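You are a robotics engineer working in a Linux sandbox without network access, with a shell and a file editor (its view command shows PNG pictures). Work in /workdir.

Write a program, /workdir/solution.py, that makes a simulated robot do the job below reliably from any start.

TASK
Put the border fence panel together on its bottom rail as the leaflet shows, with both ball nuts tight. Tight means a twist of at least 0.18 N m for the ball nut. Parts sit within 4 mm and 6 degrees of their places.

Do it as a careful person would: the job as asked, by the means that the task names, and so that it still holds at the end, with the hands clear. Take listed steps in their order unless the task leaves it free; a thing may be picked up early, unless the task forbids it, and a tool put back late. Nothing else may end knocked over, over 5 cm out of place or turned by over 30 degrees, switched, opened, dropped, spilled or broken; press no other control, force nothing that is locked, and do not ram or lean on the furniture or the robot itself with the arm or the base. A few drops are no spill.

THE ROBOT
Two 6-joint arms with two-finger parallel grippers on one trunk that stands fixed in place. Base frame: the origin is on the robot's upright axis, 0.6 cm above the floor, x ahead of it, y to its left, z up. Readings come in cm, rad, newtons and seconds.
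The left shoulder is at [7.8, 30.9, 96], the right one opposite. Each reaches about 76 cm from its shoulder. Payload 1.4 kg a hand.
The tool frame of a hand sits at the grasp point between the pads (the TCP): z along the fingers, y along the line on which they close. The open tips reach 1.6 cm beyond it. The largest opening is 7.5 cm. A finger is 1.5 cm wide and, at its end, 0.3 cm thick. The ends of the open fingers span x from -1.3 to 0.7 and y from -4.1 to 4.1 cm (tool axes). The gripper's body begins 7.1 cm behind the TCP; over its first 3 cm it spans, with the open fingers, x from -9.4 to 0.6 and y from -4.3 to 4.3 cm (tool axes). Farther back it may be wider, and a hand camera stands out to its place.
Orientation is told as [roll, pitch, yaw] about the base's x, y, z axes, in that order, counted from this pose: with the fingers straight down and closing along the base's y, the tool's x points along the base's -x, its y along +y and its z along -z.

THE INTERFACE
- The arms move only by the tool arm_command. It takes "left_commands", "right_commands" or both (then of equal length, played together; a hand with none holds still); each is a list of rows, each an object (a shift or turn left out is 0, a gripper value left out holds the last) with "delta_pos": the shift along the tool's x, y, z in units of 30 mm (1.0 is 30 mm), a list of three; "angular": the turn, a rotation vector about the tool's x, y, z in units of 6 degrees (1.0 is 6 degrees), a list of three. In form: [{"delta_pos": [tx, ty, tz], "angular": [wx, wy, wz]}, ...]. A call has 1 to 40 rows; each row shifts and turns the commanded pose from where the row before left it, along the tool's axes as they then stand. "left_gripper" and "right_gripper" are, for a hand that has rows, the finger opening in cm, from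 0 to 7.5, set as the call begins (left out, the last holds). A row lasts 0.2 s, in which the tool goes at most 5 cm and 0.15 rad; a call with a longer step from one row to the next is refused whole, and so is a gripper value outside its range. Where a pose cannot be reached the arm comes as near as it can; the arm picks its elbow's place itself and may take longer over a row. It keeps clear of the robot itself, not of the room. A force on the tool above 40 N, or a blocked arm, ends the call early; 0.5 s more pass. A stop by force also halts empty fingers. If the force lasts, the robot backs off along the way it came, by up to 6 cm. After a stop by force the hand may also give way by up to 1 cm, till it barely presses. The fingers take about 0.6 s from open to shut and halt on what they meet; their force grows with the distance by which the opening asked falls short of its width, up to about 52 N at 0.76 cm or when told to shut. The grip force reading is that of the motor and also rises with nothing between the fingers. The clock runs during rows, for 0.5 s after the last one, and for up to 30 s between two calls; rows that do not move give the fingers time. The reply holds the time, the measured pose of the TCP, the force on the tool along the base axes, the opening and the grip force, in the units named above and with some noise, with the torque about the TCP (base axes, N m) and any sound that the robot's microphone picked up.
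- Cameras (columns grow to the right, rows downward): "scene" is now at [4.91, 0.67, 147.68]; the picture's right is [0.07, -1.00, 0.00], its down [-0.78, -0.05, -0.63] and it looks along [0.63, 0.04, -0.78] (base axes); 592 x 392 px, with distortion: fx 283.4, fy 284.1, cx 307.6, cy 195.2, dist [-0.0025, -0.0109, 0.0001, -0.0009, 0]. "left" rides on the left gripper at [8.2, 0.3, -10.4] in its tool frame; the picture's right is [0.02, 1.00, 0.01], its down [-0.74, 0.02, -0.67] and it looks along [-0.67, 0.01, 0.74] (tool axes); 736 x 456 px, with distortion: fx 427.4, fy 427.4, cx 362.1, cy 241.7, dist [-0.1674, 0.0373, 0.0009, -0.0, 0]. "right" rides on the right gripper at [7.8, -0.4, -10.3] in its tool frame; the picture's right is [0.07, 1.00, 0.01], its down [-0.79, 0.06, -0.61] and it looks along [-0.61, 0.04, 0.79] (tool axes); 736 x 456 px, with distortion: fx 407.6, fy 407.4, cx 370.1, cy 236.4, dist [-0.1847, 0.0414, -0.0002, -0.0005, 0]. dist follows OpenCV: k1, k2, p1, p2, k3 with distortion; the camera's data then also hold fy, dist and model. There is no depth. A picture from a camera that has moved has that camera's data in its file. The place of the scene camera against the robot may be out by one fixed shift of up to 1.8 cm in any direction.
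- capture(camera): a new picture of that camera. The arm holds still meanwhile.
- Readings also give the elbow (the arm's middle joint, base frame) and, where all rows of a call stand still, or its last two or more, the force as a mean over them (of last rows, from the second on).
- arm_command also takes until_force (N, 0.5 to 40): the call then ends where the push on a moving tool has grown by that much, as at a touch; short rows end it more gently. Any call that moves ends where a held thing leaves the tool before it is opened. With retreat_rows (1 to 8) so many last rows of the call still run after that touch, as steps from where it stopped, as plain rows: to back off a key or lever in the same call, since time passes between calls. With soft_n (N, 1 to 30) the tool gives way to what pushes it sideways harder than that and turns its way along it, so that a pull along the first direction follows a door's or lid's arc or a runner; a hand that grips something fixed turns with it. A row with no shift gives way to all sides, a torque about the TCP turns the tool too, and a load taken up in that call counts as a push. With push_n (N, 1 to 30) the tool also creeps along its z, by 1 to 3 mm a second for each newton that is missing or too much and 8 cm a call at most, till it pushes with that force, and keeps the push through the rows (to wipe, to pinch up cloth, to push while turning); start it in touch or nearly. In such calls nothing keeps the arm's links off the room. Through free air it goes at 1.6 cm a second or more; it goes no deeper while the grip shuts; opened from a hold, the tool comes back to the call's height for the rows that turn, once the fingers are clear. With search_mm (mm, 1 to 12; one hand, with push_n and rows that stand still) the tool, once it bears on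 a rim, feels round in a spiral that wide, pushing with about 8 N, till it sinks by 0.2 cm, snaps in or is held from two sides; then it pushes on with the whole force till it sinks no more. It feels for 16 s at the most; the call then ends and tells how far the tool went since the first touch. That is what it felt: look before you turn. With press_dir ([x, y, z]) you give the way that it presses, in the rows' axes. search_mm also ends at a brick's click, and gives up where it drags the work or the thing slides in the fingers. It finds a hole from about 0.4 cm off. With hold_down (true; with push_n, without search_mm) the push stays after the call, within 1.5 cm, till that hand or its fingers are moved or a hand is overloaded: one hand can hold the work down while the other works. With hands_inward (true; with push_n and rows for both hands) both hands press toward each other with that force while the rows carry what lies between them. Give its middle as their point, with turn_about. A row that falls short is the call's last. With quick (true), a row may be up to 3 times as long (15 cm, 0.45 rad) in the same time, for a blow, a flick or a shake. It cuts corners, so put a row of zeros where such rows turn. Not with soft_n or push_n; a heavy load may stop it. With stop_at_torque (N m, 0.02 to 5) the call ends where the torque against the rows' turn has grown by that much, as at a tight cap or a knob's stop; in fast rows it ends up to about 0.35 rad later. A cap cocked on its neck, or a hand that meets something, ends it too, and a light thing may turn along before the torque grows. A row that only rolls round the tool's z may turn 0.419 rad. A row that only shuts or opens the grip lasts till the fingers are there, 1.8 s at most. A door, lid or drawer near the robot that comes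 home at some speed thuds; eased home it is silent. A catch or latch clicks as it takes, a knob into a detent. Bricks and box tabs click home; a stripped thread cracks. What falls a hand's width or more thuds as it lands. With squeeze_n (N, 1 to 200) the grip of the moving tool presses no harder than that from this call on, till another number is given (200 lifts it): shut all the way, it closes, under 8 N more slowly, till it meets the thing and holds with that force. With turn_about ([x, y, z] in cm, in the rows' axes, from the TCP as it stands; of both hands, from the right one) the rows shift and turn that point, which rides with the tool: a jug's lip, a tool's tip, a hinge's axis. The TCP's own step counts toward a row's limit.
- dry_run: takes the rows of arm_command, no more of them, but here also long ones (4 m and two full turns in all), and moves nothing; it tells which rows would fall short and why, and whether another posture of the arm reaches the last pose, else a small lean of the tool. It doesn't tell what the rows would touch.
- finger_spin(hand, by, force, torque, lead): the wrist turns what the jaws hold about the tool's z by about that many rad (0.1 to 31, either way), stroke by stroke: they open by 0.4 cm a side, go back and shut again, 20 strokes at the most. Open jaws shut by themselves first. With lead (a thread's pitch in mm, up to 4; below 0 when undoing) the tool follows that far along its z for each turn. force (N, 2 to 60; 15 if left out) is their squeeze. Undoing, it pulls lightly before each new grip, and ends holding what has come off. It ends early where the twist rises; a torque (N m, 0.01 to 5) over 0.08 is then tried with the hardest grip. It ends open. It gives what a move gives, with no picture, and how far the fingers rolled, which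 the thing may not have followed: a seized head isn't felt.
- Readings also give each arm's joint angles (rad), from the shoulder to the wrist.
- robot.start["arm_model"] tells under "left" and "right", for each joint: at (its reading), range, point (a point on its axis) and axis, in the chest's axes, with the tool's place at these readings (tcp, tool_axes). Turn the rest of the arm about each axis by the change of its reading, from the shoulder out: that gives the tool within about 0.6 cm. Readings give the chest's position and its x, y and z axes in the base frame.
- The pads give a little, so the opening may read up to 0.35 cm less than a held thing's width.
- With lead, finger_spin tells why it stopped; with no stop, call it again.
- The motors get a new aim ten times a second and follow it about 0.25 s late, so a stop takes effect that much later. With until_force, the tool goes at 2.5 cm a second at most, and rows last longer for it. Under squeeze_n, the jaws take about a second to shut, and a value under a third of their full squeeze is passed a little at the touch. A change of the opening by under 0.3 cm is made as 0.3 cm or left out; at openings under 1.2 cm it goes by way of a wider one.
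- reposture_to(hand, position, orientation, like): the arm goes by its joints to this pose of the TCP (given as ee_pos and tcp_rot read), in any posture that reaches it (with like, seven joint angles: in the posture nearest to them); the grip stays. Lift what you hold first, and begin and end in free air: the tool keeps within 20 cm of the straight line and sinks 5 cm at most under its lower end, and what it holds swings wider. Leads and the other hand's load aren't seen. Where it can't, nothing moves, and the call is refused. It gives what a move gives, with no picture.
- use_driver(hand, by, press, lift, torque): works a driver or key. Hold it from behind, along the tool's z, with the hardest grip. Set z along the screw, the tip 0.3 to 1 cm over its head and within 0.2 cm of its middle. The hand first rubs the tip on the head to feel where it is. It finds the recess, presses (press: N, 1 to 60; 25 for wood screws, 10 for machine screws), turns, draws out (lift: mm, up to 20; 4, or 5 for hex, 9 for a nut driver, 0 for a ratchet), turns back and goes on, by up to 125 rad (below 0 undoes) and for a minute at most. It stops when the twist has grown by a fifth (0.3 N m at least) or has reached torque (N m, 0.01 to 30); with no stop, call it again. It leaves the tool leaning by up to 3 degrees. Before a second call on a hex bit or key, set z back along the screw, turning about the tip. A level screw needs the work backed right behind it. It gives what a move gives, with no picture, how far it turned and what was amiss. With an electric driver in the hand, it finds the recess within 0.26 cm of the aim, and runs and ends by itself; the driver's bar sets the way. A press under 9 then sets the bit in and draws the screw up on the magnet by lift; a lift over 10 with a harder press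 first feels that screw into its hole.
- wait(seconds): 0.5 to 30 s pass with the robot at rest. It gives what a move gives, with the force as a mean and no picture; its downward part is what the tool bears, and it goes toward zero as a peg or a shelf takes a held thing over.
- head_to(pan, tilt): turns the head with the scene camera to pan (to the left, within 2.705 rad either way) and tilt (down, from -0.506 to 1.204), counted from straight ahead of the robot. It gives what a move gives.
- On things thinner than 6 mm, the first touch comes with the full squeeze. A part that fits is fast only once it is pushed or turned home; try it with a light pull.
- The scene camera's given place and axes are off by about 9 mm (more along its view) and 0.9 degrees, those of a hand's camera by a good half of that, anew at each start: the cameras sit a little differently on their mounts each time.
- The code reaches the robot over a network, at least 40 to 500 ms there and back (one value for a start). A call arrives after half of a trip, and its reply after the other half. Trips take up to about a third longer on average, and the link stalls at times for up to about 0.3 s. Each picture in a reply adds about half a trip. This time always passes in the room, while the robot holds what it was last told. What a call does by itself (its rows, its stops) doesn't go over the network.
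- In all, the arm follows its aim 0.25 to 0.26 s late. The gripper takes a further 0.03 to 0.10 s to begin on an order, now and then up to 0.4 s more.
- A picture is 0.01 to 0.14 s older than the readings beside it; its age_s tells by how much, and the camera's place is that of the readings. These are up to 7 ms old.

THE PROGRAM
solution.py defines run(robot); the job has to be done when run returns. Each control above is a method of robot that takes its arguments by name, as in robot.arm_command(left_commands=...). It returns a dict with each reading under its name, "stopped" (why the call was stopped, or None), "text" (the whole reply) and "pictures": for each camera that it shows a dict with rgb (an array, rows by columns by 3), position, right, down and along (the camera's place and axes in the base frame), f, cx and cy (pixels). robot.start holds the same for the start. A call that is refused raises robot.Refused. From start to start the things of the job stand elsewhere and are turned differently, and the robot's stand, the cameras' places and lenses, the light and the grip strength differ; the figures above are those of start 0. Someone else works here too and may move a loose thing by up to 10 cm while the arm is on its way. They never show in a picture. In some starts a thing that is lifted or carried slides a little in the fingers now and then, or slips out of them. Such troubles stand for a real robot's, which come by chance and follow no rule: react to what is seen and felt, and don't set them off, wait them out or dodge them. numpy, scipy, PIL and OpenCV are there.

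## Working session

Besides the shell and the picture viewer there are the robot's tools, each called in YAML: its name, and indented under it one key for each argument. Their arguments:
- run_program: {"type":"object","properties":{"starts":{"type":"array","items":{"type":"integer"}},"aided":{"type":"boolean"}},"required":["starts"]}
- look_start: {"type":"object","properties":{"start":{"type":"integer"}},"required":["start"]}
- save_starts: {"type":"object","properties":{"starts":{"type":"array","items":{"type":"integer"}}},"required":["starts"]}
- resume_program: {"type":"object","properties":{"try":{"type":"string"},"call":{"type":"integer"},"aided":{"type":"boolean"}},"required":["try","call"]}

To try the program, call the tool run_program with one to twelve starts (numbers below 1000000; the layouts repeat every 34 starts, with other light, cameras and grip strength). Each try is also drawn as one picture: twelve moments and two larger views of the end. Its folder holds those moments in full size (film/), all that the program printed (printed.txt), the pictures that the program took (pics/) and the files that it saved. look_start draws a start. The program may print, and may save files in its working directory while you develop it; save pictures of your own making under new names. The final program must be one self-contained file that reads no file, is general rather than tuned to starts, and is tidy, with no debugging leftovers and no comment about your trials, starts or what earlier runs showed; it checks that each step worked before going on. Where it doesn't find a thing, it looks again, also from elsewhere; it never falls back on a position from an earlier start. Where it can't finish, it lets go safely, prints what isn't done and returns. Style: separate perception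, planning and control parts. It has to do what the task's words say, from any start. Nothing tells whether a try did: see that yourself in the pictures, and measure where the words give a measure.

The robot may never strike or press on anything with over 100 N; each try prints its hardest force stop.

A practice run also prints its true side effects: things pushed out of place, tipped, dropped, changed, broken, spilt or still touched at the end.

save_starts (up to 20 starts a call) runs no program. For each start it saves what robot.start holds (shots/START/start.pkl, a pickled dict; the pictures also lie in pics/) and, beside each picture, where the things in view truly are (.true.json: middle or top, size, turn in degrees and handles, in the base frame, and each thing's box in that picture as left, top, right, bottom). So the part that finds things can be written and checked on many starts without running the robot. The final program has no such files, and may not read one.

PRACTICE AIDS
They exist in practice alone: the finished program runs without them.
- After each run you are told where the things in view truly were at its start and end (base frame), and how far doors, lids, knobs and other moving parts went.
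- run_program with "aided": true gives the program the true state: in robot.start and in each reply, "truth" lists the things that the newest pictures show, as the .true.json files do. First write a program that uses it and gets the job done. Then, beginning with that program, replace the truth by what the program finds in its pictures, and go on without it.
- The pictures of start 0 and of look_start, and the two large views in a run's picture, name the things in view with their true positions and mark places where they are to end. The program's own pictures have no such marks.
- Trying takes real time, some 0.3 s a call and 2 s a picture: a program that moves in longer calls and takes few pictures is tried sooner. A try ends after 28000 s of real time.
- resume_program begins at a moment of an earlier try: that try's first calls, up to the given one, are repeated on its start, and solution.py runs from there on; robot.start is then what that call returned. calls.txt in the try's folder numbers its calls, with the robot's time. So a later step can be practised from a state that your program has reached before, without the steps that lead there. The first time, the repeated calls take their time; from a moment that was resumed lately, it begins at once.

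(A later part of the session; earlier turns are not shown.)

```bash
cd /workdir/dev; ./S 063; for s in 238 241 244 230; do echo == $s; grep -E "MOVE|SETBACK|lift|!!" ../runs/063_start$s/log.txt | cut -c1-170 | head -70; done
```

```text
063_start230 sh sh sh sh pl pl tw tw3 po po to nu nu_ nu fi fi fi fi t=1718 2653s
063_start233 sh sh sh <155 fingers do not get round picket shoe> DRAG@156 <197 left arm cannot reach that far> sh_!! sh pl pl tw tw3 po po_ po to nu2 nu_ nu2 fi fi fi fi t=1749 2965s
063_start236 sh sh sh sh_ sh pl pl tw tw po po to nu nu_ nu OOR@735 fi fi fi fi t=1574 2785s
063_start237 sh <88 picket shoe does not sit right> sh sh sh sh_ sh pl pl tw3 tw po po to4 nu nu2 fi fi fi fi t=1872 3188s
063_start238 [65] k 0.991/0.988 worst 0.4; +nut[ 67. -21.] 79; +nut[ 36. -32.] 80
  sh sh sh sh_ sh pl pl3 tw <293 twisted picket does not come up> <307 twisted picket does not come up> nu_ <348 twisted picket does not come up> <365 twisted picket does not come up> tw3 po po to nu3 nu fi fi fi fi t=1686 2992s
063_start239 [61] k 1.033/1.034 worst 0.4; +nut[ 33. -13.] 79; +nut[55. -6.] 79
  sh sh sh po_ sh nu_ pl pl tw tw po po to5 nu nu_ nu fi fi fi fi t=1660 2917s
063_start240 [67] k 1.023/1.019 worst 0.5; +nut[ 41. -46.] 79; +nut[ 21. -58.] 80
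  sh LEFT@98 <98 picket shoe is not in fingers> sh sh LEFT@189 <189 picket shoe is not in fingers> sh_ sh_ sh_ sh pl4 tw tw3 pl po po_ po to nu nu fi fi fi fi t=1756 3049s
063_start241 [54] k 0.938/0.938 worst 0.5; +nut[ 58. -39.] 79; +finial[ 70. -38.] 0
  <64 picket shoe is not in fingers> sh sh sh sh pl pl3 <276 plain picket does not sit right> pl3 tw tw4 po po_ po <464 end post does not sit right> <480 end post does not come up> po to_ to5 nu nu_ nu fi fi fi fi2 t=1802 3173s
063_start242 [60] k 0.945/0.944 worst 0.4; +nut[ 61. -28.] 79; +nut[ 42. -48.] 79
  LEFT@74 <76 picket shoe is not in fingers> sh <118 picket shoe is not to be seen where it was> sh sh sh pl pl tw tw po po! to4 nu nu_ nu fi fi fi fi t=1842 3086s
063_start243 [64] k 0.992/0.991 worst 0.2; +nut[ 49. -46.] 79; +nut[ 28. -32.] 79
  sh sh! sh sh pl pl tw tw po po to nu nu fi fi fi fi t=1491 2651s
063_start244 [60] k 1.025/1.025 worst 0.2; +nut[ 38. -18.] 80; +nut[ 59. -46.] 79
  sh sh sh sh_ sh pl pl tw <307 twisted picket does not come up> LEFT@319 <319 twisted picket is not in fingers> tw po po to4 nu nu_ nu fi fi fi fi_ fi t=1814 3080s
063_start249 [66] k 0.937/0.938 worst 0.6; +nut[ 53. -39.] 79; +nut[ 37. -15.] 79
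  sh sh sh pl3 tw4 po_ DRAG@260 sh pl3 tw5 po po to nu nu fi fi fi fi t=1708 3023s
== 238
[66 199] MOVE picket shoe right [37.16 -5.27 74.21] cost 0.0 hold [ 0.6  -0.    1.84] tilt 28 open 4.4 -8.4
[75 214]    lift 3.5 [-0.12 -0.28  3.17] [-0.5  0.5 -3. ]
[77 215] MOVE picket shoe right [36.98 -5.5  77.51] cost 0.0 hold [ 0.6  -0.    1.89] tilt 28 open 3.8 -8.4
[88 226] MOVE picket shoe right [34.06  2.42 74.23] cost 0.0 hold [0.   0.47 1.87] tilt 22 open 4.4 -2.8
[98 244]    lift 3.5 [-0.08 -0.22  3.25] [-1.3 -1.7 -3. ]
[100 245] MOVE picket shoe right [33.86  2.23 77.54] cost 0.0 hold [-0.01  0.48  1.83] tilt 22 open 3.9 -2.8
[109 256] MOVE picket shoe right [30.68 14.45 74.23] cost 0.0 hold [-0.    0.47  1.87] tilt 22 open 4.4 2.8
[117 269]    lift 3.5 [ 0.02 -0.11  3.34] [-1.2 -0.9 -2.7]
[119 270] MOVE picket shoe right [30.76 14.37 77.63] cost 0.0 hold [-0.    0.37  1.84] tilt 22 open 3.9 2.8
[129 282] MOVE picket shoe left [46.77 30.49 75.15] cost 3.9 hold [ 0.34 -0.59  1.81] tilt 32 open 4.6 [ 41.   -12.    73.39]
[139 298]    lift 3.5 [-0.03  0.04  3.32] [ 1.1 -1.8 -3.8]
[141 298] MOVE picket shoe left [46.72 30.34 78.55] cost 1.3 hold [ 0.28 -0.47  1.82] tilt 32 open 4.9 [ 42.   -11.    73.39]
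[153 326] MOVE picket shoe right [ 42.14 -11.05  74.37] cost 0.0 hold [0.73 0.   1.79] tilt 35 open 4.4 8.4
[167 352]    lift 3.5 [-0.19 -0.1   3.33] [-0.7  1.  -2. ]
[169 353] MOVE picket shoe right [ 42.11 -11.26  77.27] cost 0.2 hold [0.89 0.   2.05] tilt 50 open 3.8 8.4
[187 379] MOVE plain picket left [50.46 31.35 83.97] cost 0.1 hold [ 0.29 -0.   14.14] tilt 46 open 2.8 -8.4
[194 395]    lift 1.8 [-0.01  0.06  1.78] [ 0.7  0.  -3.6]
[195 397]    lift 7.4 [ 0.02 -0.06  7.33] [ 0.1  0.5 -4.2]
[197 398] MOVE plain picket left [50.   31.03 86.82] cost 0.3 hold [ 0.09 -0.06 18.53] tilt 48 open 2.3 -8.4
[214 419] MOVE plain picket right [57.65 16.06 84.07] cost 0.2 hold [-0.   -0.38 16.47] tilt 70 open 2.8 8.4
[224 442]    lift 1.8 [0.03 0.05 1.47] [ 0.1 -0.7 -5. ]
[225 444]    lift 7.4 [0.11 0.13 7.66] [-4.1 -6.1 -6.4]
[227 445] MOVE plain picket right [57.63 16.25 91.84] cost 0.0 hold [-0.   -0.34 16.53] tilt 71 open 2.3 8.4
[249 480] MOVE twisted picket left [54.17 26.98 85.08] cost 0.4 hold [-0.   -0.36 16.8 ] tilt 64 open 2.8 -2.8
[257 495]    lift 1.8 [ 0.09 -0.01  1.5 ] [ 0.1  0.1 -6.2]
[258 498]    lift 7.4 [0.02 0.02 7.11] [-1.  -0.3 -5.7]
[260 498] MOVE twisted picket left [54.18 27.03 92.24] cost 0.3 hold [-0.01 -0.39 16.9 ] tilt 64 open 2.3 -2.8
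[281 531] MOVE twisted picket left [55.93 21.51 85.07] cost 1.1 hold [-0.   -0.4  18.36] tilt 82 open 2.8 2.8
[289 547]    lift 1.8 [-0.39  0.02  0.12] [ 0.  -1.  -8.1]
[293 552] SETBACK the twisted picket does not come up
[294 552] MOVE twisted picket left [55.13 21.61 85.08] cost 1.3 hold [-0.   -0.4  20.05] tilt 82 open 2.8 2.8
[303 564]    lift 1.8 [-0.39 -0.11  0.12] [ 0.4 -0.6 -9.2]
[307 569] SETBACK the twisted picket does not come up
[308 569] MOVE ball nut right [ 66.47 -21.07  74.84] cost 11.2 hold [-0.48 -0.41  2.71] tilt 123 open 4.1 [34.92 -8.77 74.48]
[320 592]    lift 3.5 [-0.28 -0.13  3.01] [ 0.1 -0.8 -3.8]
[322 592] MOVE ball nut right [ 65.96 -21.23  77.86] cost 7.9 hold [-0.42 -0.06  2.68] tilt 122 open 4.2 [ 48.93 -51.12  75.37]
[334 613] MOVE twisted picket left [54.88 21.39 85.02] cost 1.6 hold [-0.   -0.36 20.16] tilt 64 open 2.8 2.8
[344 625]    lift 1.8 [-0.29 -0.09  0.15] [ 3.8 -1.9 -8.4]
[348 630] SETBACK the twisted picket does not come up
[349 630] MOVE twisted picket left [54.71 21.46 85.04] cost 1.4 hold [-0.   -0.4  18.36] tilt 82 open 2.8 2.8
[361 645]    lift 1.8 [-0.3  -0.07  0.14] [ 1.7  0.2 -8.8]
[365 650] SETBACK the twisted picket does not come up
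[366 650] MOVE twisted picket left [54.7  21.33 84.96] cost 1.8 hold [ 0.   -0.4  18.36] tilt 82 open 2.1 2.8
[376 662]    lift 1.8 [-0.   -0.07  1.56] [-0.5  0.8 -5.2]
[377 665]    lift 7.4 [ 0.01 -0.12  7.28] [ 1.6 -0.9 -5.2]
[379 666] MOVE twisted picket left [54.82 21.37 92.18] cost 0.8 hold [-0.02 -0.18 18.56] tilt 81 open 2.3 2.8
[405 701] MOVE end post left [44.01 25.74 83.3 ] cost 0.0 hold [-0.   -0.26 13.17] tilt 40 open 3.6 -14.0
[413 716]    lift 1.8 [0.23 0.05 1.95] [-0.3  1.  -5.2]
[414 719]    lift 7.4 [ 0.06 -0.1   7.46] [ 0.8 -0.2 -3.2]
[416 720] MOVE end post left [43.81 25.56 90.56] cost 0.0 hold [-0.    0.03 13.39] tilt 41 open 3.1 -14.0
[439 754] MOVE end post right [45.75 18.1  83.28] cost 0.1 hold [ 0.   -0.34 13.08] tilt 58 open 3.6 14.0
[450 776]    lift 1.8 [-0.03 -0.1   1.74] [-1.7 -3.9 -4.1]
[451 778]    lift 7.4 [ 0.01 -0.19  7.23] [ 1.1  3.1 -3.5]
[453 779] MOVE end post right [45.62 17.91 90.49] cost 0.0 hold [-0.   -0.38 13.06] tilt 59 open 3.1 14.0
[471 811] MOVE punched top rail right [ 58.7  -36.31  75.5 ] cost 1.8 hold [-1.75  0.    0.92] tilt 25 open 4.1 0
[479 825]    lift 3.5 [-0.21  0.02  3.05] [-0.6  1.5 -5.9]
[481 826] MOVE punched top rail right [ 58.58 -36.37  78.59] cost 1.6 hold [-1.74  0.    1.01] tilt 25 open 3.7 0
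[509 862] MOVE ball nut right [ 35.91 -32.22  74.86] cost 0.0 hold [-0.38  0.01  2.77] tilt 71 open 4.8 -14.0
[517 880]    lift 3.5 [-0.27 -0.01  3.27] [-0.8 -0.4 -2.8]
[519 881] MOVE ball nut right [ 35.63 -32.23  78.12] cost 0.0 hold [-0.35  0.01  2.74] tilt 72 open 4.2 -14.0
[694 1217] MOVE ball nut right [ 50.88 -50.36  75.7 ] cost 1.4 hold [-0.38 -0.11  2.68] tilt 84 open 4.8 14.0
[706 1234]    lift 3.5 [0.07 0.12 3.26] [-1.4  1.  -2.9]
[708 1234] MOVE ball nut right [ 50.88 -50.24  78.73] cost 0.9 hold [-0.39 -0.09  2.61] tilt 84 open 4.2 14.0
[858 1513] MOVE bud finial right [ 39.86 -19.67  76.37] cost 0.0 hold [ 0.32 -0.    1.84] tilt 28 open 3.6 -8.4
[867 1527]    lift 3.5 [-0.22 -0.05  3.33] [-1.9 -1.5 -2.8]
[869 1528] MOVE bud finial right [ 39.69 -19.65  79.7 ] cost 0.0 hold [ 0.31 -0.    1.81] tilt 29 open 3.2 -8.4
[885 1547] MOVE bud finial right [ 57.09 -42.16  77.22] cost 0.0 hold [ 0.27 -0.    1.91] tilt 22 open 3.6 8.4
[898 1567]    lift 3.5 [-0.05 -0.08  3.23] [-2.2  0.5 -3.4]
[900 1568] MOVE bud finial right [ 57.07 -42.16  80.48] cost 0.0 hold [0.42 0.01 1.83] tilt 22 open 3.1 8.4
[914 1586] MOVE bud finial right [ 45.13 -62.3   76.32] cost 0.0 hold [-0.   -0.35  1.89] tilt 28 open 3.6 -2.8
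== 241
[55 175] MOVE picket shoe left [32.29 16.25 74.68] cost 0.0 hold [ 0.   -0.49  1.87] tilt 22 open 4.2 -8.4
[64 189] SETBACK the picket shoe is not in the fingers
[79 233] MOVE picket shoe left [33.55 56.83 74.69] cost 0.0 hold [0.   0.49 1.87] tilt 22 open 4.2 -8.4
[87 248]    lift 3.5 [-0.05  0.08  3.41] [-0.3 -0.5 -1.9]
[89 248] MOVE picket shoe left [33.44 56.91 78.16] cost 0.0 hold [-0.    0.38  1.91] tilt 22 open 3.7 -8.4
[100 265] MOVE picket shoe left [31.23 21.65 74.68] cost 0.0 hold [-0.   -0.49  1.87] tilt 22 open 4.2 -2.8
[110 279]    lift 3.5 [-0.03  0.02  3.38] [-0.1  0.4 -3.1]
[112 280] MOVE picket shoe left [31.18 21.68 78.03] cost 0.0 hold [ 0.01 -0.44  1.82] tilt 22 open 3.7 -2.8
[129 302] MOVE picket shoe left [33.34 10.4  74.68] cost 0.0 hold [-0.   -0.49  1.87] tilt 22 open 4.2 2.8
[139 321]    lift 3.5 [-0.02 -0.03  3.39] [ 0.3 -0.6 -3.3]
[141 321] MOVE picket shoe left [33.44 10.51 78.08] cost 0.0 hold [ 0.01 -0.32  1.83] tilt 23 open 3.7 2.8
[160 345] MOVE picket shoe left [34.29 39.31 75.54] cost 0.4 hold [ 0.94 -0.    1.65] tilt 46 open 4.2 8.4
[173 364]    lift 3.5 [-0.1   0.15  3.2 ] [-0.5 -1.3 -2.8]
[175 365] MOVE picket shoe left [34.3  39.35 78.75] cost 0.3 hold [ 0.91 -0.    1.62] tilt 46 open 3.7 8.4
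[196 396] MOVE plain picket left [50.68 29.9  83.95] cost 0.1 hold [-0.   -0.29 13.42] tilt 46 open 2.7 -8.4
[207 414]    lift 1.8 [-0.02  0.02  1.81] [-0.2  0.3 -3.7]
[208 416]    lift 7.4 [-0.31  0.04  7.35] [ 0.1 -0.6 -4.2]
[210 417] MOVE plain picket left [50.37 29.87 91.32] cost 0.1 hold [-0.01 -0.43 13.39] tilt 46 open 2.3 -8.4
[232 450] MOVE plain picket left [49.6  46.2  83.98] cost 0.9 hold [-0.   -0.38 15.63] tilt 70 open 2.7 8.4
[242 466]    lift 1.8 [ 0.06 -0.13  1.89] [ 2.   1.6 -4.9]
[243 468]    lift 7.4 [-0.11  0.16  7.12] [ 0.9 -0.6 -4.2]
[245 469] MOVE plain picket left [49.52 46.41 91.  ] cost 0.8 hold [ 0.   -0.56 15.67] tilt 70 open 2.3 8.4
[276 525] SETBACK the plain picket does not sit right
[277 525] MOVE plain picket right [51.23 -3.96 84.65] cost 0.1 hold [ 0.   -0.26 13.44] tilt 40 open 2.7 8.4
[287 545]    lift 1.8 [-0.1   0.05  2.13] [-2.8 -3.  -4.6]
[288 548]    lift 7.4 [0.04 0.08 7.88] [ 0.1 -1.5 -5.8]
[290 548] MOVE plain picket right [51.34 -3.9  92.49] cost 0.0 hold [-0.   -0.11 13.52] tilt 40 open 2.2 8.4
[312 578] MOVE twisted picket left [50.34 35.3  84.88] cost 0.0 hold [ 0.   -0.19 16.12] tilt 28 open 2.7 -2.8
[320 591]    lift 1.8 [-0.07 -0.23  1.88] [-4.1  0.1 -4.8]
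[321 594]    lift 7.4 [-0.16 -0.04  7.31] [-9.1 -1.5 -5.6]
[323 594] MOVE twisted picket left [50.21 35.29 92.14] cost 0.0 hold [-0.01 -0.38 16.07] tilt 28 open 2.3 -2.8
[349 632] MOVE twisted picket left [49.97 40.74 84.89] cost 0.1 hold [ 0.   -0.26 17.67] tilt 40 open 2.7 2.8
[356 644]    lift 1.8 [-0.02  0.1   1.84] [-3.3 -0.5 -4.6]
[357 647]    lift 7.4 [-0.1   0.03  7.33] [-1.1 -0.1 -4.3]
[359 648] MOVE twisted picket left [49.92 40.65 92.21] cost 0.0 hold [-0.01 -0.19 17.73] tilt 40 open 2.2 2.8
[383 692] MOVE end post left [41.53 33.7  83.25] cost 0.0 hold [ 0.   -0.15 12.57] tilt 22 open 3.5 -14.0
[392 707]    lift 1.8 [-0.01  0.15  1.75] [-2.9 -0.6 -4. ]
[393 710]    lift 7.4 [-0.15  0.05  7.34] [-0.2 -0.3 -3.4]
[395 710] MOVE end post left [41.33 33.67 90.56] cost 0.0 hold [ 0.01 -0.02 12.6 ] tilt 22 open 3.0 -14.0
[408 729] MOVE end post left [41.02 41.18 83.23] cost 1.0 hold [-0.   -0.11 12.59] tilt 16 open 3.5 [34.   30.   74.73]
[415 743]    lift 1.8 [0.05 0.11 1.64] [-0.9 -1.  -3.2]
[416 745]    lift 7.4 [-0.13 -0.03  7.43] [-0.2 -0.6 -3.4]
[418 746] MOVE end post left [40.88 41.2  90.65] cost 1.1 hold [ 0.01 -0.   12.43] tilt 15 open 3.0 [32.   34.   74.73]
[429 758] MOVE end post right [32.13 33.97 83.04] cost 0.1 hold [ 0.36  0.   10.03] tilt 64 open 3.5 14.0
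[441 778]    lift 1.8 [ 0.19 -0.07  1.68] [-0.3 -1.3 -3.8]
[442 781]    lift 7.4 [ 0.06 -0.    7.36] [-0.2 -1.9 -3.3]
[444 782] MOVE end post right [32.01 34.13 90.62] cost 0.0 hold [0.33 0.03 9.95] tilt 63 open 3.0 14.0
[464 818] SETBACK the end post does not sit right
[465 818] MOVE end post right [53.39 -8.64 83.6 ] cost 0.5 hold [ 0.29 -0.   14.17] tilt 46 open 3.5 14.0
[476 838]    lift 1.8 [-0.38 -0.12  0.07] [-0.4 -0.8 -9.9]
[480 843] SETBACK the end post does not come up
[481 843] MOVE end post right [53.04 -8.76 83.56] cost 0.2 hold [ 0.19 -0.   14.24] tilt 28 open 3.5 14.0
[490 854]    lift 1.8 [-0.13  0.11  2.08] [ 0.3 -0.4 -0.8]
[491 856]    lift 7.4 [-0.07  0.14  7.27] [-6.6 -2.3 -4.1]
[493 857] MOVE end post right [53.03 -8.72 90.6 ] cost 0.0 hold [ 0.1  -0.   14.48] tilt 28 open 3.0 14.0
[509 876] MOVE punched top rail right [ 49.61 -19.4   76.32] cost 3.0 hold [0.03 0.   1.81] tilt 4 open 3.9 [35.  -2.  73.9]
[517 892]    lift 3.5 [ 0.02 -0.04  3.51] [-1.4 -1.6 -5.9]
[519 893] MOVE punched top rail right [ 49.68 -19.53  79.82] cost 1.1 hold [ 0.07 -0.    1.7 ] tilt 4 open 3.5 [34.  -2.  73.9]
[530 909] MOVE punched top rail left [34.04 -2.14 74.19] cost 0.1 hold [0.72 0.   1.89] tilt 34 open 3.9 0
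[541 933]    lift 3.5 [-0.13  0.08  3.02] [-0.2  1.  -6.8]
[543 934] MOVE punched top rail left [33.92 -2.1  77.24] cost 0.0 hold [ 0.74 -0.01  1.85] tilt 34 open 3.5 0
[577 978] MOVE ball nut right [ 53.4 -44.2  75.3] cost 2.8 hold [-0.36  0.07  2.7 ] tilt 62 open 3.9 -14.0
[587 994]    lift 3.5 [-0.13  0.17  3.31] [ 1.8 -0.5 -3.4]
[589 995] MOVE ball nut right [ 53.41 -43.98  78.53] cost 0.0 hold [-0.33  0.07  2.8 ] tilt 61 open 4.0 -14.0
[725 1270] MOVE ball nut right [ 57.73 -38.41  76.18] cost 1.0 hold [-0.21  0.    2.84] tilt 32 open 4.6 [ 33.   -14.    73.91]
[736 1289]    lift 3.5 [-0.38  0.04  3.02] [-2.   0.5 -3.8]
[738 1290] MOVE ball nut right [ 57.34 -38.36  79.12] cost 1.1 hold [-0.25  0.01  2.82] tilt 32 open 4.0 [ 41.  -47.   73.9]
[748 1308] MOVE ball nut right [ 41.11 -47.06  75.87] cost 0.1 hold [-0.14  0.28  2.75] tilt 52 open 4.6 14.0
[757 1324]    lift 3.5 [0.   0.26 3.37] [ 2.1 -0.1 -5.9]
[759 1325] MOVE ball nut right [ 41.05 -46.96  79.21] cost 0.0 hold [-0.14  0.28  2.68] tilt 52 open 4.0 14.0
== 244
[61 173] MOVE picket shoe left [43.53 42.78 76.42] cost 0.0 hold [-0.   -0.05  1.87] tilt 2 open 4.5 -8.4
[68 191]    lift 3.5 [-0.04 -0.06  3.42] [-0.9 -0.7 -3.7]
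[70 192] MOVE picket shoe left [43.55 42.72 79.96] cost 0.0 hold [-0.   -0.01  1.71] tilt 2 open 4.0 -8.4
[88 221] MOVE picket shoe left [48.93 18.38 76.08] cost 0.7 hold [0.02 0.27 2.01] tilt 14 open 4.5 -2.8
[97 239]    lift 3.5 [-0.03  0.04  3.25] [ 1.6 -1.1 -3.8]
[99 240] MOVE picket shoe left [48.92 18.42 79.34] cost 0.0 hold [-0.    0.28  1.79] tilt 13 open 4.0 -2.8
[115 258] MOVE picket shoe right [42.28 23.36 76.4 ] cost 2.0 hold [0.49 0.86 1.55] tilt 52 open 4.7 2.8
[125 281]    lift 3.5 [0.07 0.   3.4 ] [ 0.9  0.4 -2.2]
[127 282] MOVE picket shoe right [42.34 23.42 79.88] cost 0.1 hold [-0.    1.07  1.56] tilt 51 open 4.0 2.8
[144 306] MOVE picket shoe left [54.37 34.36 76.43] cost 5.8 hold [-0.08  0.08  1.85] tilt 5 open 4.7 [33.   54.   74.59]
[156 334]    lift 3.5 [-0.12 -0.13  3.44] [-13.2  -1.6   0. ]
[158 334] MOVE picket shoe left [54.14 34.18 80.13] cost 1.0 hold [-0.18  0.03  1.64] tilt 6 open 4.0 [31.    7.   74.59]
[170 358] MOVE picket shoe right [30.77  7.16 75.61] cost 0.1 hold [-0.    0.47  1.87] tilt 22 open 4.5 8.4
[181 382]    lift 3.5 [-0.08 -0.04  3.27] [ 0.4 -0.8 -2.8]
[183 383] MOVE picket shoe right [30.67  7.13 78.82] cost 0.0 hold [0.   0.56 1.89] tilt 22 open 4.0 8.4
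[195 396] MOVE plain picket left [50.08 41.82 85.62] cost 0.0 hold [ 0.   -0.26 14.65] tilt 40 open 2.8 -8.4
[204 411]    lift 1.8 [-0.09  0.02  1.57] [-0.8 -0.7 -5.2]
[205 414]    lift 7.4 [-0.02 -0.    7.14] [ 1.   0.1 -4.9]
[207 414] MOVE plain picket left [50.02 41.9  92.87] cost 0.0 hold [-0.01 -0.26 14.59] tilt 40 open 2.4 -8.4
[227 449] MOVE plain picket left [51.11 23.99 85.59] cost 0.1 hold [-0.   -0.29 14.63] tilt 46 open 2.8 8.4
[234 461]    lift 1.8 [0.05 0.07 1.79] [-0.4 -1.3 -4.9]
[235 464]    lift 7.4 [-0.07  0.09  7.27] [-0.5  1.1 -5.4]
[237 464] MOVE plain picket left [51.03 24.11 92.89] cost 0.1 hold [-0.   -0.16 14.72] tilt 46 open 2.4 8.4
[259 500] MOVE twisted picket left [50.75 29.94 86.62] cost 0.0 hold [-0.   -0.22 17.54] tilt 34 open 2.8 -2.8
[269 516]    lift 1.8 [-0.01 -0.18  1.71] [-0.3  0.6 -5.3]
[270 519]    lift 7.4 [-0.07 -0.07  7.22] [-1.   0.3 -5.3]
[272 520] MOVE twisted picket left [50.64 29.95 93.94] cost 0.0 hold [-0.   -0.33 17.44] tilt 35 open 2.4 -2.8
[291 544] MOVE twisted picket left [50.4  35.88 86.61] cost 0.0 hold [ 0.   -0.26 17.52] tilt 40 open 2.8 2.8
[303 565]    lift 1.8 [-0.79  0.07  0.15] [ -2.1  -1.8 -11.5]
[307 570] SETBACK the twisted picket does not come up
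[308 570] MOVE twisted picket left [49.55 35.74 86.61] cost 0.3 hold [-0.   -0.29 17.49] tilt 46 open 2.8 2.8
[318 583]    lift 1.8 [0.39 0.09 2.44] [ 0.7 -0.5 -3.3]
[319 585] !! arm_command stopped in row 6 (left hand): the held thing left the tool; the commanded pose is now the measured one stopped in row 6 (left hand): the held thi
[319 585]    lift 7.4 [1.14 0.11 6.85] [ 0.4 -0.1  0.4]
[319 585] SETBACK the twisted picket is not in the fingers
[350 654] MOVE twisted picket left [49.71 35.71 86.64] cost 0.0 hold [-0.   -0.26 17.52] tilt 40 open 2.8 2.8
[358 667]    lift 1.8 [-0.1   0.13  1.79] [ 1.2 -1.1 -4.7]
[359 670]    lift 7.4 [-0.06  0.02  7.25] [-3.3 -0.3 -5.9]
[361 670] MOVE twisted picket left [49.55 35.83 94.01] cost 0.0 hold [-0.   -0.26 17.62] tilt 40 open 2.4 2.8
[383 700] MOVE end post left [41.09 28.23 84.84] cost 0.0 hold [ 0.   -0.26 13.63] tilt 40 open 3.6 -14.0
[394 719]    lift 1.8 [-0.04 -0.07  1.64] [ 0.9  1.6 -5.1]
[395 722]    lift 7.4 [ 0.01 -0.03  7.16] [-0.5  0.2 -3.9]
[397 722] MOVE end post left [40.54 28.35 92.13] cost 0.0 hold [-0.02 -0.06 13.5 ] tilt 40 open 3.2 -14.0
[414 748] MOVE end post left [40.61 36.42 84.83] cost 0.2 hold [ 0.   -0.34 10.97] tilt 58 open 3.6 14.0
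[423 763]    lift 1.8 [ 0.02 -0.04  1.79] [ 0.9  0.3 -4.8]
[424 766]    lift 7.4 [-0.11 -0.12  7.21] [-0.4 -1.  -4.1]
[426 767] MOVE end post left [39.72 36.47 91.99] cost 0.2 hold [-0.   -0.37 10.84] tilt 58 open 3.2 14.0
[444 802] MOVE punched top rail right [ 44.78 -23.81  76.96] cost 1.0 hold [-2.28 -0.    0.75] tilt 34 open 4.2 0
[454 827]    lift 3.5 [-0.15 -0.08  3.29] [-0.3 -0.9 -6.6]
[456 828] MOVE punched top rail right [ 44.64 -23.82  80.28] cost 0.7 hold [-2.3 -0.   0.8] tilt 34 open 3.8 0
[491 875] MOVE ball nut right [ 38.25 -17.58  76.1 ] cost 0.5 hold [-1.09  0.01  3.33] tilt 60 open 4.9 -14.0
[500 895]    lift 3.5 [0.01 0.07 3.59] [-0.2  0.5 -3.6]
[502 896] MOVE ball nut right [ 38.29 -17.54  79.72] cost 0.4 hold [-1.1   0.01  3.32] tilt 62 open 4.3 -14.0
[675 1228] MOVE ball nut right [ 59.04 -45.8   76.1 ] cost 3.0 hold [-0.38  0.1   2.64] tilt 103 open 4.9 [ 34.87 -60.22  75.69]
[687 1251]    lift 3.5 [-0.06  0.09  3.23] [ 1.2  0.4 -2.7]
[689 1252] MOVE ball nut right [ 58.9  -45.67  79.27] cost 1.1 hold [-0.34  0.06  2.68] tilt 104 open 4.3 [ 32.94 -58.61  75.69]
[700 1270] MOVE ball nut right [ 35.07 -57.93  76.11] cost 0.1 hold [-0.38  0.    2.86] tilt 71 open 4.9 14.0
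[709 1284]    lift 3.5 [ 0.05 -0.01  3.51] [ 4.3 -1.9 -3.5]
[711 1285] MOVE ball nut right [ 35.09 -57.94  79.56] cost 0.0 hold [-0.32  0.    2.77] tilt 71 open 4.3 14.0
[868 1591] MOVE bud finial left [34.75 -8.54 77.69] cost 0.0 hold [ 0.   -0.22  1.83] tilt 22 open 3.6 -8.4
[878 1615]    lift 3.5 [ 0.01 -0.03  3.39] [-0.7  1.5 -3.2]
[880 1616] MOVE bud finial left [34.81 -8.59 81.07] cost 0.0 hold [-0.   -0.39  1.89] tilt 23 open 3.2 -8.4
[894 1636] MOVE bud finial right [ 40.84 -31.33  78.52] cost 0.0 hold [ 0.32 -0.    1.89] tilt 28 open 3.6 8.4
[906 1655]    lift 3.5 [-0.23  0.03  3.24] [-0.7  0.2 -3.7]
[908 1656] MOVE bud finial right [ 40.65 -31.22  81.77] cost 0.0 hold [ 0.28 -0.    1.92] tilt 29 open 3.2 8.4
[923 1680] MOVE bud finial right [ 56.   -30.76  78.5 ] cost 0.1 hold [ 0.51 -0.    1.72] tilt 46 open 3.6 -2.8
[930 1696]    lift 3.5 [-0.18 -0.03  3.27] [-1.7 -0.4 -3.2]
[932 1697] MOVE bud finial right [ 55.87 -30.84  81.72] cost 0.1 hold [ 0.46 -0.    1.71] tilt 47 open 3.2 -2.8
[944 1716] MOVE bud finial right [ 49.97 -18.84  77.67] cost 2.0 hold [ 0.09 -0.    2.74] tilt 4 open 3.6 [ 52.   -36.    75.49]
[951 1732]    lift 3.5 [ 0.02 -0.07  3.29] [-1.3 -0.4 -3. ]
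== 230
[56 168] MOVE picket shoe left [28.27 -2.49 74.49] cost 0.0 hold [-0.   -0.48  1.87] tilt 22 open 4.4 -8.4
[64 191]    lift 3.5 [-0.07  0.11  3.47] [-0.2  0.6 -3.4]
[66 192] MOVE picket shoe left [28.26 -2.54 78.03] cost 0.0 hold [-0.   -0.42  1.88] tilt 23 open 3.9 -8.4
[80 212] MOVE picket shoe right [28.34 12.91 75.41] cost 0.0 hold [-0.    0.35  1.88] tilt 16 open 4.4 -2.8
[91 244]    lift 3.5 [ 0.05 -0.08  3.21] [ 0.7  1.2 -3.5]
[93 245] MOVE picket shoe right [28.63 13.08 78.68] cost 0.0 hold [0.   0.22 1.82] tilt 15 open 3.9 -2.8
[103 262] MOVE picket shoe left [37.34 29.49 75.39] cost 0.1 hold [ 0.   -0.81  1.73] tilt 40 open 4.4 2.8
[113 281]    lift 3.5 [-0.19 -0.06  3.39] [-1.   0.1 -4.8]
[115 282] MOVE picket shoe left [37.03 29.56 78.71] cost 0.0 hold [-0.02 -0.79  1.79] tilt 41 open 3.9 2.8
[130 316] MOVE picket shoe right [33.12 31.6  75.41] cost 1.8 hold [0.79 0.45 1.65] tilt 46 open 4.7 8.4
[140 346]    lift 3.5 [-0.03 -0.26  3.13] [-2.3 -3.9 -2.4]
[142 348] MOVE picket shoe right [33.13 31.64 78.59] cost 0.0 hold [ 1.48 -0.04  1.51] tilt 48 open 4.0 8.4
[160 388] MOVE plain picket left [52.27 26.95 84.62] cost 0.0 hold [-0.   -0.26 14.52] tilt 40 open 2.8 -8.4
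[169 409]    lift 1.8 [0.02 0.05 1.77] [ 0.5 -0.3 -5. ]
[170 412]    lift 7.4 [-0.01  0.07  7.36] [-0.3  0.8 -5.1]
[172 413] MOVE plain picket left [52.22 26.98 91.93] cost 0.0 hold [ 0.   -0.22 14.53] tilt 40 open 2.4 -8.4
[194 454] MOVE plain picket right [49.91  9.43 84.53] cost 0.1 hold [ 0.32  0.   14.46] tilt 52 open 2.8 8.4
[206 482]    lift 1.8 [ 0.15 -0.19  1.8 ] [-2.4 -1.5 -4.3]
[207 485]    lift 7.4 [0.28 0.05 7.78] [-0.7 -1.2 -4.2]
[209 486] MOVE plain picket right [50.22  9.46 92.34] cost 0.0 hold [ 0.27  0.   14.46] tilt 52 open 2.4 8.4
[226 518] MOVE twisted picket left [50.68 15.29 85.56] cost 0.2 hold [ 0.   -0.29 17.33] tilt 46 open 2.8 -2.8
[234 536]    lift 1.8 [-0.04 -0.09  1.66] [-0.5  0.4 -4.7]
[235 539]    lift 7.4 [-0.07  0.02  7.22] [-1.1 -0.6 -4.8]
[237 540] MOVE twisted picket left [50.51 15.45 92.79] cost 0.1 hold [-0.   -0.25 17.27] tilt 47 open 2.4 -2.8
[257 578] MOVE twisted picket right [51.47 21.09 85.57] cost 0.3 hold [ 0.39 -0.   17.15] tilt 76 open 2.8 2.8
[267 608]    lift 1.8 [ 0.16 -0.05  1.78] [-1.5 -0.2 -5.1]
[268 611]    lift 7.4 [ 0.06 -0.04  7.18] [-6.1 -4.6 -5.8]
[270 612] MOVE twisted picket right [51.38 21.11 92.77] cost 0.1 hold [ 0.43 -0.   17.25] tilt 76 open 2.4 2.8
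[288 652] MOVE end post left [40.98 15.42 83.76] cost 0.0 hold [ 0.   -0.19 13.55] tilt 28 open 3.6 -14.0
[295 668]    lift 1.8 [-0.03 -0.08  1.74] [ 0.4  1.3 -4.8]
[296 671]    lift 7.4 [-0.04  0.07  7.28] [-0.4 -0.6 -4.1]
[298 672] MOVE end post left [40.87 15.49 91.09] cost 0.0 hold [-0.01 -0.23 13.55] tilt 28 open 3.2 -14.0
[315 704] MOVE end post right [42.06 23.52 83.83] cost 0.1 hold [ 0.34  0.   13.41] tilt 58 open 3.6 14.0
[324 730]    lift 1.8 [ 0.03 -0.02  1.77] [ 0.4  0.8 -3.4]
[325 733]    lift 7.4 [ 0.02 -0.1   7.45] [-1.  -1.3 -4.5]
[327 734] MOVE end post right [42.06 23.39 91.24] cost 0.0 hold [ 0.36 -0.   13.48] tilt 59 open 3.2 14.0
[342 769] MOVE punched top rail right [ 35.29 -37.77  76.14] cost 0.1 hold [0.9  0.   0.79] tilt 16 open 4.1 0
[352 789]    lift 3.5 [0.02 0.03 3.56] [-0.1  0.3 -6.3]
[354 790] MOVE punched top rail right [ 35.29 -37.82  79.69] cost 0.0 hold [0.88 0.   0.79] tilt 16 open 3.8 0
[385 846] MOVE ball nut right [ 15.09 -53.15  75.11] cost 2.4 hold [-0.39 -0.01  2.8 ] tilt 77 open 4.8 14.0
[393 866]    lift 3.5 [-0.03 -0.04  3.49] [-0.9  0.  -4.3]
[395 867] MOVE ball nut right [ 15.05 -53.2   78.56] cost 0.2 hold [-0.36 -0.01  2.8 ] tilt 77 open 4.3 14.0
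[490 1107] MOVE ball nut right [ 43.19 -63.3   75.2 ] cost 1.1 hold [-0.4   0.05  2.48] tilt 121 open 4.8 [34.23 20.89 75.65]
[500 1136]    lift 3.5 [-0.03  0.11  3.37] [-1.1  0.1 -3.2]
[502 1138] MOVE ball nut right [ 43.15 -63.21  78.59] cost 1.9 hold [-0.42  0.05  2.58] tilt 121 open 4.3 [ 16.84 -65.22  74.73]
[513 1166] MOVE ball nut right [ 17.91 -66.9   75.09] cost 1.3 hold [-0.37  0.1   2.84] tilt 71 open 4.8 -14.0
[520 1182]    lift 3.5 [ 0.05 -0.06  3.39] [ 0.1 -0.9 -3.1]
[522 1183] MOVE ball nut right [ 17.96 -66.95  78.46] cost 0.0 hold [-0.26  0.07  2.72] tilt 71 open 4.3 -14.0
[658 1490] MOVE bud finial right [ 34.98 -44.57  77.57] cost 0.0 hold [-0.   -0.25  1.89] tilt 22 open 3.6 -8.4
[670 1515]    lift 3.5 [-0.19  0.17  3.2 ] [-0.8 -0.2 -2.8]
[672 1516] MOVE bud finial right [ 34.8  -44.45  80.77] cost 0.0 hold [-0.   -0.18  1.94] tilt 23 open 3.2 -8.4
[687 1545] MOVE bud finial right [ 45.55 -51.04  77.56] cost 0.0 hold [ 0.   -0.26  1.9 ] tilt 22 open 3.6 8.4
[696 1568]    lift 3.5 [-0.19  0.14  3.23] [-1.4  0.4 -2.6]
[698 1570] MOVE bud finial right [ 45.43 -50.89  80.8 ] cost 0.0 hold [-0.   -0.23  1.91] tilt 23 open 3.2 8.4
[713 1594] MOVE bud finial right [ 24.13 -44.42  77.57] cost 1.3 hold [0.16 0.   1.9 ] tilt 14 open 3.6 -2.8
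[723 1616]    lift 3.5 [ 0.1  -0.06  3.45] [-0.7 -1.  -3.5]
[725 1618] MOVE bud finial right [ 24.19 -44.51  81.01] cost 1.5 hold [0.03 0.   1.85] tilt 14 open 3.2 -2.8
[739 1644] MOVE bud finial right [ 28.27 -42.78  77.57] cost 0.0 hold [ 0.   -0.18  1.9 ] tilt 16 open 3.6 2.8
[748 1665]    lift 3.5 [0.03 0.01 3.46] [-1.1  0.1 -4. ]
[750 1666] MOVE bud finial right [ 28.31 -42.81  81.  ] cost 0.0 hold [ 0.   -0.37  1.87] tilt 17 open 3.2 2.8
```

```bash
cd /workdir/dev; cat src/60_driver.py; cat e7.py; cat build.py; ls ../runs/063_start238/ | head -60
```

```text
# =============================================================================
# Control: moving the arms
# =============================================================================

ROW_SHIFT, ROW_TURN, MOST_ROWS = 3.0, 6 * DEG, 40
FRICTION = np.array([0.005, 0.0045, 0.003, 0.005, 0.0075, 0.007])
FRICTION_UNDER_LOAD = np.array([0, 0.001, 0.0014, 0.003, 0.003, 0])
SMALLEST_STEP = np.array([0.0025, 0.004, 0.005, 0.006, 0.007, 0.006])
STEP_NOISE = np.array([0.0012, 0.002, 0.0025, 0.0025, 0.0022, 0.0022])
TRAIL_NOISE = np.array([0.002, 0.004, 0.006, 0.004, 0.003, 0.003])
COMPLIANCE = 1 / np.array([80, 80, 80, 10, 10, 10])
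JOINT_SETS = np.array(list(itertools.product((0, 1), repeat=6)))[1:]


class Setback(Exception):
    """A step did not work out; it may be tried again."""


def row_lengths(way):
    """The steps between joint angles, as shares of what one row can do."""
    rows = inverse(forward(way[:-1])) @ forward(way[1:])
    return np.maximum(norm(rows[:, :3, 3]) / 4, Rotation.from_matrix(rows[:, :3, :3]).magnitude() / 0.15)


class Trail:
    """Learns how far each joint rests behind its command, by friction and by a load. What is left
    over shows that the robot's commanded pose has drifted from the one reckoned here."""

    def __init__(self, arm):
        self.arm = arm
        self.gains = np.ones((6, 2))
        self.covariance = np.tile(np.diag(np.square([0.4, 0.3, 0.004])), (6, 1, 1))
        self.ways = np.zeros(6)

    def terms(self, joints, ways):
        borne, load = np.zeros(6), self.arm.load
        if load:
            links = link_frames(joints)
            centre = apply(links[6] @ load.local, load.shape.centre)
            borne = joint_twists(links, shift(*centre))[2] * 0.0981 * load.kind.mass * load.world.size ** 3
        friction = FRICTION + FRICTION_UNDER_LOAD * np.abs(gravity_torques(joints) - borne)
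        return np.c_[ways * friction, borne * COMPLIANCE]

    def lead(self, joints, ways):
        return (self.terms(joints, ways) * self.gains).sum(axis=1)

    def learn(self, moved):
        arm = self.arm
        terms = np.c_[self.terms(arm.joints, self.ways), np.ones(6)] * moved[:, None]
        cross = np.einsum("jab,jb->ja", self.covariance, terms)
        variance = (cross * terms).sum(axis=1) + TRAIL_NOISE ** 2
        miss = (arm.command - arm.joints - self.lead(arm.joints, self.ways)) / np.sqrt(variance)
        change = cross * (miss.clip(-3, 3) / np.sqrt(variance))[:, None]
        self.gains, arm.command = (self.gains + change[:, :2]).clip(0.3, 3.0), arm.command - change[:, 2]
        self.covariance -= cross[:, :, None] * cross[:, None] / variance[:, None, None]
        self.covariance += np.diag(np.square([0.03, 0.02, 0]))

    def admit_drift(self, spread):
        self.covariance[:, 2, 2] += spread ** 2


class Driver:
    """Turns wished poses into rows for the robot, and keeps the arms' readings fresh."""

    def __init__(self, robot, world):
        self.robot, self.world = robot, world
        self.trails = {arm: Trail(arm) for arm in world.arms.values()}
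        self.is_still = True

    def call(self, name, **arguments):
        try:
            reply = getattr(self.robot, name)(**arguments)
        except self.robot.Refused as refusal:
            raise Setback(f"{name} was refused: {refusal}") from refusal
        for arm in self.world.arms.values():
            arm.read(reply)
        return reply

    def play(self, arm, commands, opening=None, **options):
        """Plays joint commands, one to a row as far as a row goes. Tells whether all were carried out."""
        way = np.vstack([arm.command, commands])
        commands = [command for start, stop, length in zip(way, way[1:], row_lengths(way))
                    for command in np.linspace(start, stop, int(length / 0.97) + 2)[1:]]
        for first in range(0, len(commands), MOST_ROWS):
            some = commands[first:first + MOST_ROWS]
            tools = forward(np.vstack([arm.command, some]))
            steps = [to_twist(step) for step in inverse(tools[:-1]) @ tools[1:]]
            options[f"{arm.name}_commands"] = [
                {"delta_pos": (step[:3] / ROW_SHIFT).tolist(), "angular": (step[3:] / ROW_TURN).tolist()}
                for step in steps]
            if opening is not None:
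                options[f"{arm.name}_gripper"] = float(np.clip(opening, 0, FULL_OPENING))
            reply = self.call("arm_command", **options)
            self.is_still, arm.command = np.abs(some[-1] - arm.command).max() < 0.06, np.array(some[-1])
            self.trails[arm].admit_drift(0.0003 * np.sqrt(len(some)) + 0.001 * (opening is not None))
            if reply["stopped"] or "out of reach" in reply["text"]:
                arm.command = arm.joints
                self.trails[arm].admit_drift(0.01)
                return False
        return True

    def follow(self, arm, way, opening=None, free=True, strain=0.0, **options):
        """Leads the joints along a way, with commands that run ahead by what they trail and by the strain."""
        trail, at, commands = self.trails[arm], arm.joints, []
        turned_at = at
        for joints in way:
            moves = np.abs(joints - at) > 0.3 * SMALLEST_STEP
            ways = np.where(moves, np.sign(joints - at), trail.ways)
            turned_at = np.where(ways != trail.ways, at, turned_at)
            trail.ways, at = ways, np.where(moves, joints, at)
            commands.append(joints + trail.lead(joints, ways))
        done = self.play(arm, np.add(commands, strain), opening, **options)
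        if done and free:
            trail.learn((arm.joints - turned_at) * trail.ways > 0.003)
        return done

    def travel(self, arm, goal, opening=None):
        """Goes to the joint angles by a free path."""
        path = plan_path(self.world, arm, goal) if np.isfinite(goal).all() else None
        if path is None:
            raise Setback(f"the {arm.name} arm finds no way")
        way = []
        for start, stop in zip(path, path[1:]):
            for count in itertools.count(2):
                steps = np.minimum(np.minimum(np.arange(count) + 1, np.arange(count)[::-1] + 0.4) / 2.5, 1)
                leg = start + np.r_[0, np.cumsum(steps)][:, None] / steps.sum() * (stop - start)
                if row_lengths(leg).max() < 0.85:
                    break
            way += list(leg[1:])
        if not self.follow(arm, way, opening):
            raise Setback(f"the {arm.name} arm was stopped on its way")

    def glide(self, arm, tool, step=0.7, **options):
        """Goes straight to a tool pose."""
        twist = to_twist(inverse(arm.pose) @ tool)
        count = int(max(norm(twist[:3]) / step, norm(twist[3:]) / 0.06)) + 2
        way = arm.solve(np.array([between(arm.pose, tool, share) for share in np.linspace(0, 1, count + 1)]))
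        if arm.joint_room(way).min() < -0.02:
            raise Setback(f"the {arm.name} arm cannot reach that far")
        way += (arm.joints - way[0]) * np.linspace(1, 0, count + 1)[:, None]
        return self.follow(arm, way[1:], **options)

    def settle(self, arm, tool, point, tolerances, tries=8, free=True):
        """Nudges the joints till the tool has the pose, judged in world axes at a point riding on it.

        A joint that sticks moves only by jumps, so each nudge uses the set of
        joints that is likely to leave the least error.
        """
        trail, riding = self.trails[arm], apply(inverse(arm.pose), point)
        boost = np.zeros(6)
        if norm(apply(tool, riding) - point) > 0.8 or norm(to_twist(inverse(arm.pose) @ tool)[3:]) > 0.08:
            self.glide(arm, tool, free=free)
        for attempt in range(tries + 1):
            now = arm.pose
            miss = np.r_[apply(tool, riding) - apply(now, riding), to_twist(tool @ inverse(now))[3:]] / tolerances
            if norm(miss) < 1 + 0.07 * attempt or attempt == tries:
                return norm(miss)
            twists = joint_twists(arm.links(arm.joints), shift(*apply(now, riding))) / np.array(tolerances)[:, None]
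            chosen = twists * JOINT_SETS[:, None]
            steps = np.linalg.pinv(chosen) @ miss * JOINT_SETS
            steps = np.sign(steps) * np.clip(np.abs(steps), SMALLEST_STEP, 0.03)
            step = steps[np.argmin(norm(miss - steps @ twists.T) ** 2 + ((chosen * STEP_NOISE) ** 2).sum(axis=(1, 2)))]
            boost *= np.sign(step) == trail.ways
            trail.ways, before = np.where(step != 0, np.sign(step), trail.ways), arm.joints
            resting = np.clip(arm.command - before, trail.lead(before, -0.8), trail.lead(before, 0.8))
            command = before + np.where(step != 0, step + trail.lead(before, trail.ways) + boost * trail.ways, resting)
            self.play(arm, [(arm.command + command) / 2, command] if norm(step) > 0.02 else [command])
            moved = (arm.joints - before) * np.sign(step) > 0.0015
            boost = np.where(moved, 0, np.minimum(boost + 0.4 * np.abs(step), 0.015))
            if free:
                trail.learn(moved)

    def press(self, arm, tools, point, forces):
        """Goes through the tool poses in its reach, while a point riding on the tool pushes with these forces (N)."""
        riding, way = apply(inverse(arm.pose), point), arm.solve(tools)
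        reached = arm.joint_room(way) > -0.02
        if reached.mean() < 0.6:
            raise Setback(f"the {arm.name} arm cannot reach that far")
        way, tools, forces = way[reached], tools[reached], np.broadcast_to(forces, (len(way), 3))[reached]
        levers = np.array([joint_twists(arm.links(joints), shift(*apply(tool, riding)))[:3] / 100
                           for joints, tool in zip(way, tools)])
        torques = (levers * forces[..., None]).sum(axis=1)
        self.follow(arm, way, free=False, strain=torques * COMPLIANCE)

    def relax(self, arm):
        """Stops pushing and bearing: the hand gives way to what it holds."""
        for _ in range(3):
            friction = self.trails[arm].lead(arm.joints, 1) - self.trails[arm].lead(arm.joints, 0)
            if (np.abs(arm.command - arm.joints) < 0.008 + friction).all():
                break
            self.play(arm, [(arm.command + arm.joints) / 2, arm.joints])

    def rest(self, arm):
        """After a long move the joints creep on for a moment."""
        if not self.is_still:
            self.play(arm, [arm.command])

    def grip(self, arm, opening, **options):
        """Sets the fingers and waits till they are at rest."""
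        self.play(arm, [arm.command], opening, **options)
        for _ in range(3):
            before = arm.opening
            if opening and abs(before - opening) < 0.3:
                break
            self.play(arm, [arm.command])
            if abs(arm.opening - before) < 0.03:
                break
import traceback
def run(robot):
    robot=Spy(robot);stop=dict(a.split(':') for a in ARGS[0].split(',')).get(str(start_no()),'none') if ':' in ARGS[0] else ARGS[0];most=int(ARGS[1])
    if len(ARGS)>2:
        j=restore('/workdir/runs/'+[a for a in ARGS[2].split(',') if 'start%d/'%start_no() in a][0]);H.world=j.world
        for k,v in dict(part=None,bound_for=(),idle_steps=0).items(): j.__dict__.setdefault(k,v)
        if len(ARGS)>3: exec(ARGS[3],dict(globals(),j=j,w=j.world))
    else:
        j=Job(robot);H.world=j.world
        if not any(j.attempt(j.prepare) for _ in range(3)): return
        H.world=j.world;checkpoint(j,'prepared')
        if start_no()%34<22: log('AUDIT',audit(j.world,saved_truth(start_no()%34)))
    w=j.world;setbacks=0
    try:
      for _ in range(MOST_STEPS):
        if open_seats(w) and stop in open_seats(w)[0].kind.name or setbacks>=most: break
        r=j.attempt(j.step);setbacks+=r is None
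        if r is False: break
        checkpoint(j,'')
      checkpoint(j,'end')
      j.stand_clear()
      if stop=='none': j.report()
    except Exception: log(traceback.format_exc())
    flush_overlay()
import glob,sys,os
src=''.join(open(f).read() for f in sorted(glob.glob('/workdir/dev/src/*.py')))
open('/workdir/dev/sol.py','w').write(src+"\nexec(open('/workdir/dev/hooks.py').read())\n")
if len(sys.argv)>1:
    if sys.argv[1]=='final': open('/workdir/solution.py','w').write(''.join(l for l in src.splitlines(True) if not l.lstrip().startswith('log(')))
    else: open('/workdir/solution.py','w').write("import sys\nsys.path.insert(0,'/workdir/dev')\nimport sol\nfrom sol import *\nARGS=%r\n"%sys.argv[2:]+open('/workdir/dev/'+sys.argv[1]).read())
calls.txt
ck_100.pkl
ck_108.pkl
ck_119.pkl
ck_128.pkl
ck_141.pkl
ck_152.pkl
ck_169.pkl
ck_186.pkl
ck_197.pkl
ck_213.pkl
ck_227.pkl
ck_248.pkl
ck_260.pkl
ck_280.pkl
ck_293.pkl
ck_307.pkl
ck_322.pkl
ck_333.pkl
ck_348.pkl
ck_365.pkl
ck_379.pkl
ck_404.pkl
ck_416.pkl
ck_438.pkl
ck_453.pkl
ck_470.pkl
ck_481.pkl
ck_508.pkl
ck_519.pkl
ck_550.pkl
ck_65.pkl
ck_693.pkl
ck_708.pkl
ck_724.pkl
ck_77.pkl
ck_857.pkl
ck_869.pkl
ck_87.pkl
ck_884.pkl
ck_900.pkl
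ck_913.pkl
ck_926.pkl
ck_941.pkl
ck_953.pkl
ck_968.pkl
ck_977.pkl
film
film.png
joints.txt
log.txt
p000_5s.jpg
p001_7l.jpg
p002_10l.jpg
p003_13l.jpg
p004_16l.jpg
p005_19r.jpg
p006_22r.jpg
p007_25r.jpg
p008_28r.jpg
```

```bash
cd /workdir/dev; python3 w1.py 063; cat w1.py w2.py
```

```text
# w1.py NNN [k]: the k-th last hand picture of each try -> tmp/a.png
import sys,glob,cv2,numpy as np,os
k=int(sys.argv[2]) if len(sys.argv)>2 else 1;ims=[]
for d in sorted(glob.glob('/workdir/runs/'+sys.argv[1]+'*')):
    fs=sorted([f for f in glob.glob(d+'/pics/*.png') if 'scene' not in f],key=lambda f:int(os.path.basename(f).split('_')[0]))
    im=cv2.resize(cv2.imread(fs[-k])[::-1,::-1],(600,372),interpolation=cv2.INTER_AREA);im=(255*(im/255)**.8).astype(np.uint8)
    cv2.putText(im,d.split('start')[-1]+' '+os.path.basename(fs[-k]),(4,16),0,.55,(0,255,255),1);ims.append(im)
while len(ims)%3: ims.append(ims[0]*0)
cv2.imwrite('/workdir/tmp/a.png',np.vstack([np.hstack(ims[i:i+3]) for i in range(0,len(ims),3)]))
# w2.py NNN starts..: second last hand picture and the middle of the last moment
import sys,glob,cv2,numpy as np,os
cols=[]
for s in sys.argv[2:]:
    d='/workdir/runs/%s_start%s'%(sys.argv[1],s)
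    fs=sorted([f for f in glob.glob(d+'/pics/*.png') if 'scene' not in f],key=lambda f:int(os.path.basename(f).split('_')[0]))
    a=cv2.resize(cv2.imread(fs[-2])[::-1,::-1],(420,260),interpolation=cv2.INTER_AREA)
    b=cv2.imread(sorted(glob.glob(d+'/film/*.png'))[-1]);h,w=b.shape[:2];b=cv2.resize(b[int(.24*h):int(.66*h),int(.33*w):int(.78*w)],(420,260),interpolation=cv2.INTER_CUBIC)
    im=(255*(np.vstack([a,b])/255)**.8).astype(np.uint8);cv2.putText(im,s,(4,16),0,.55,(0,255,255),1);cols.append(im)
cv2.imwrite('/workdir/tmp/a.png',np.hstack(cols))
```

```bash
cd /workdir; cmp solution.py dev/final_v10.py && echo "solution = v10"; ls runs | tail -3; ls -la tmp/a.png
```

```text
solution = v10
063_start243
063_start244
063_start249
-rw-r--r-- 1 agent agent 4067803 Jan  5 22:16 tmp/a.png
```

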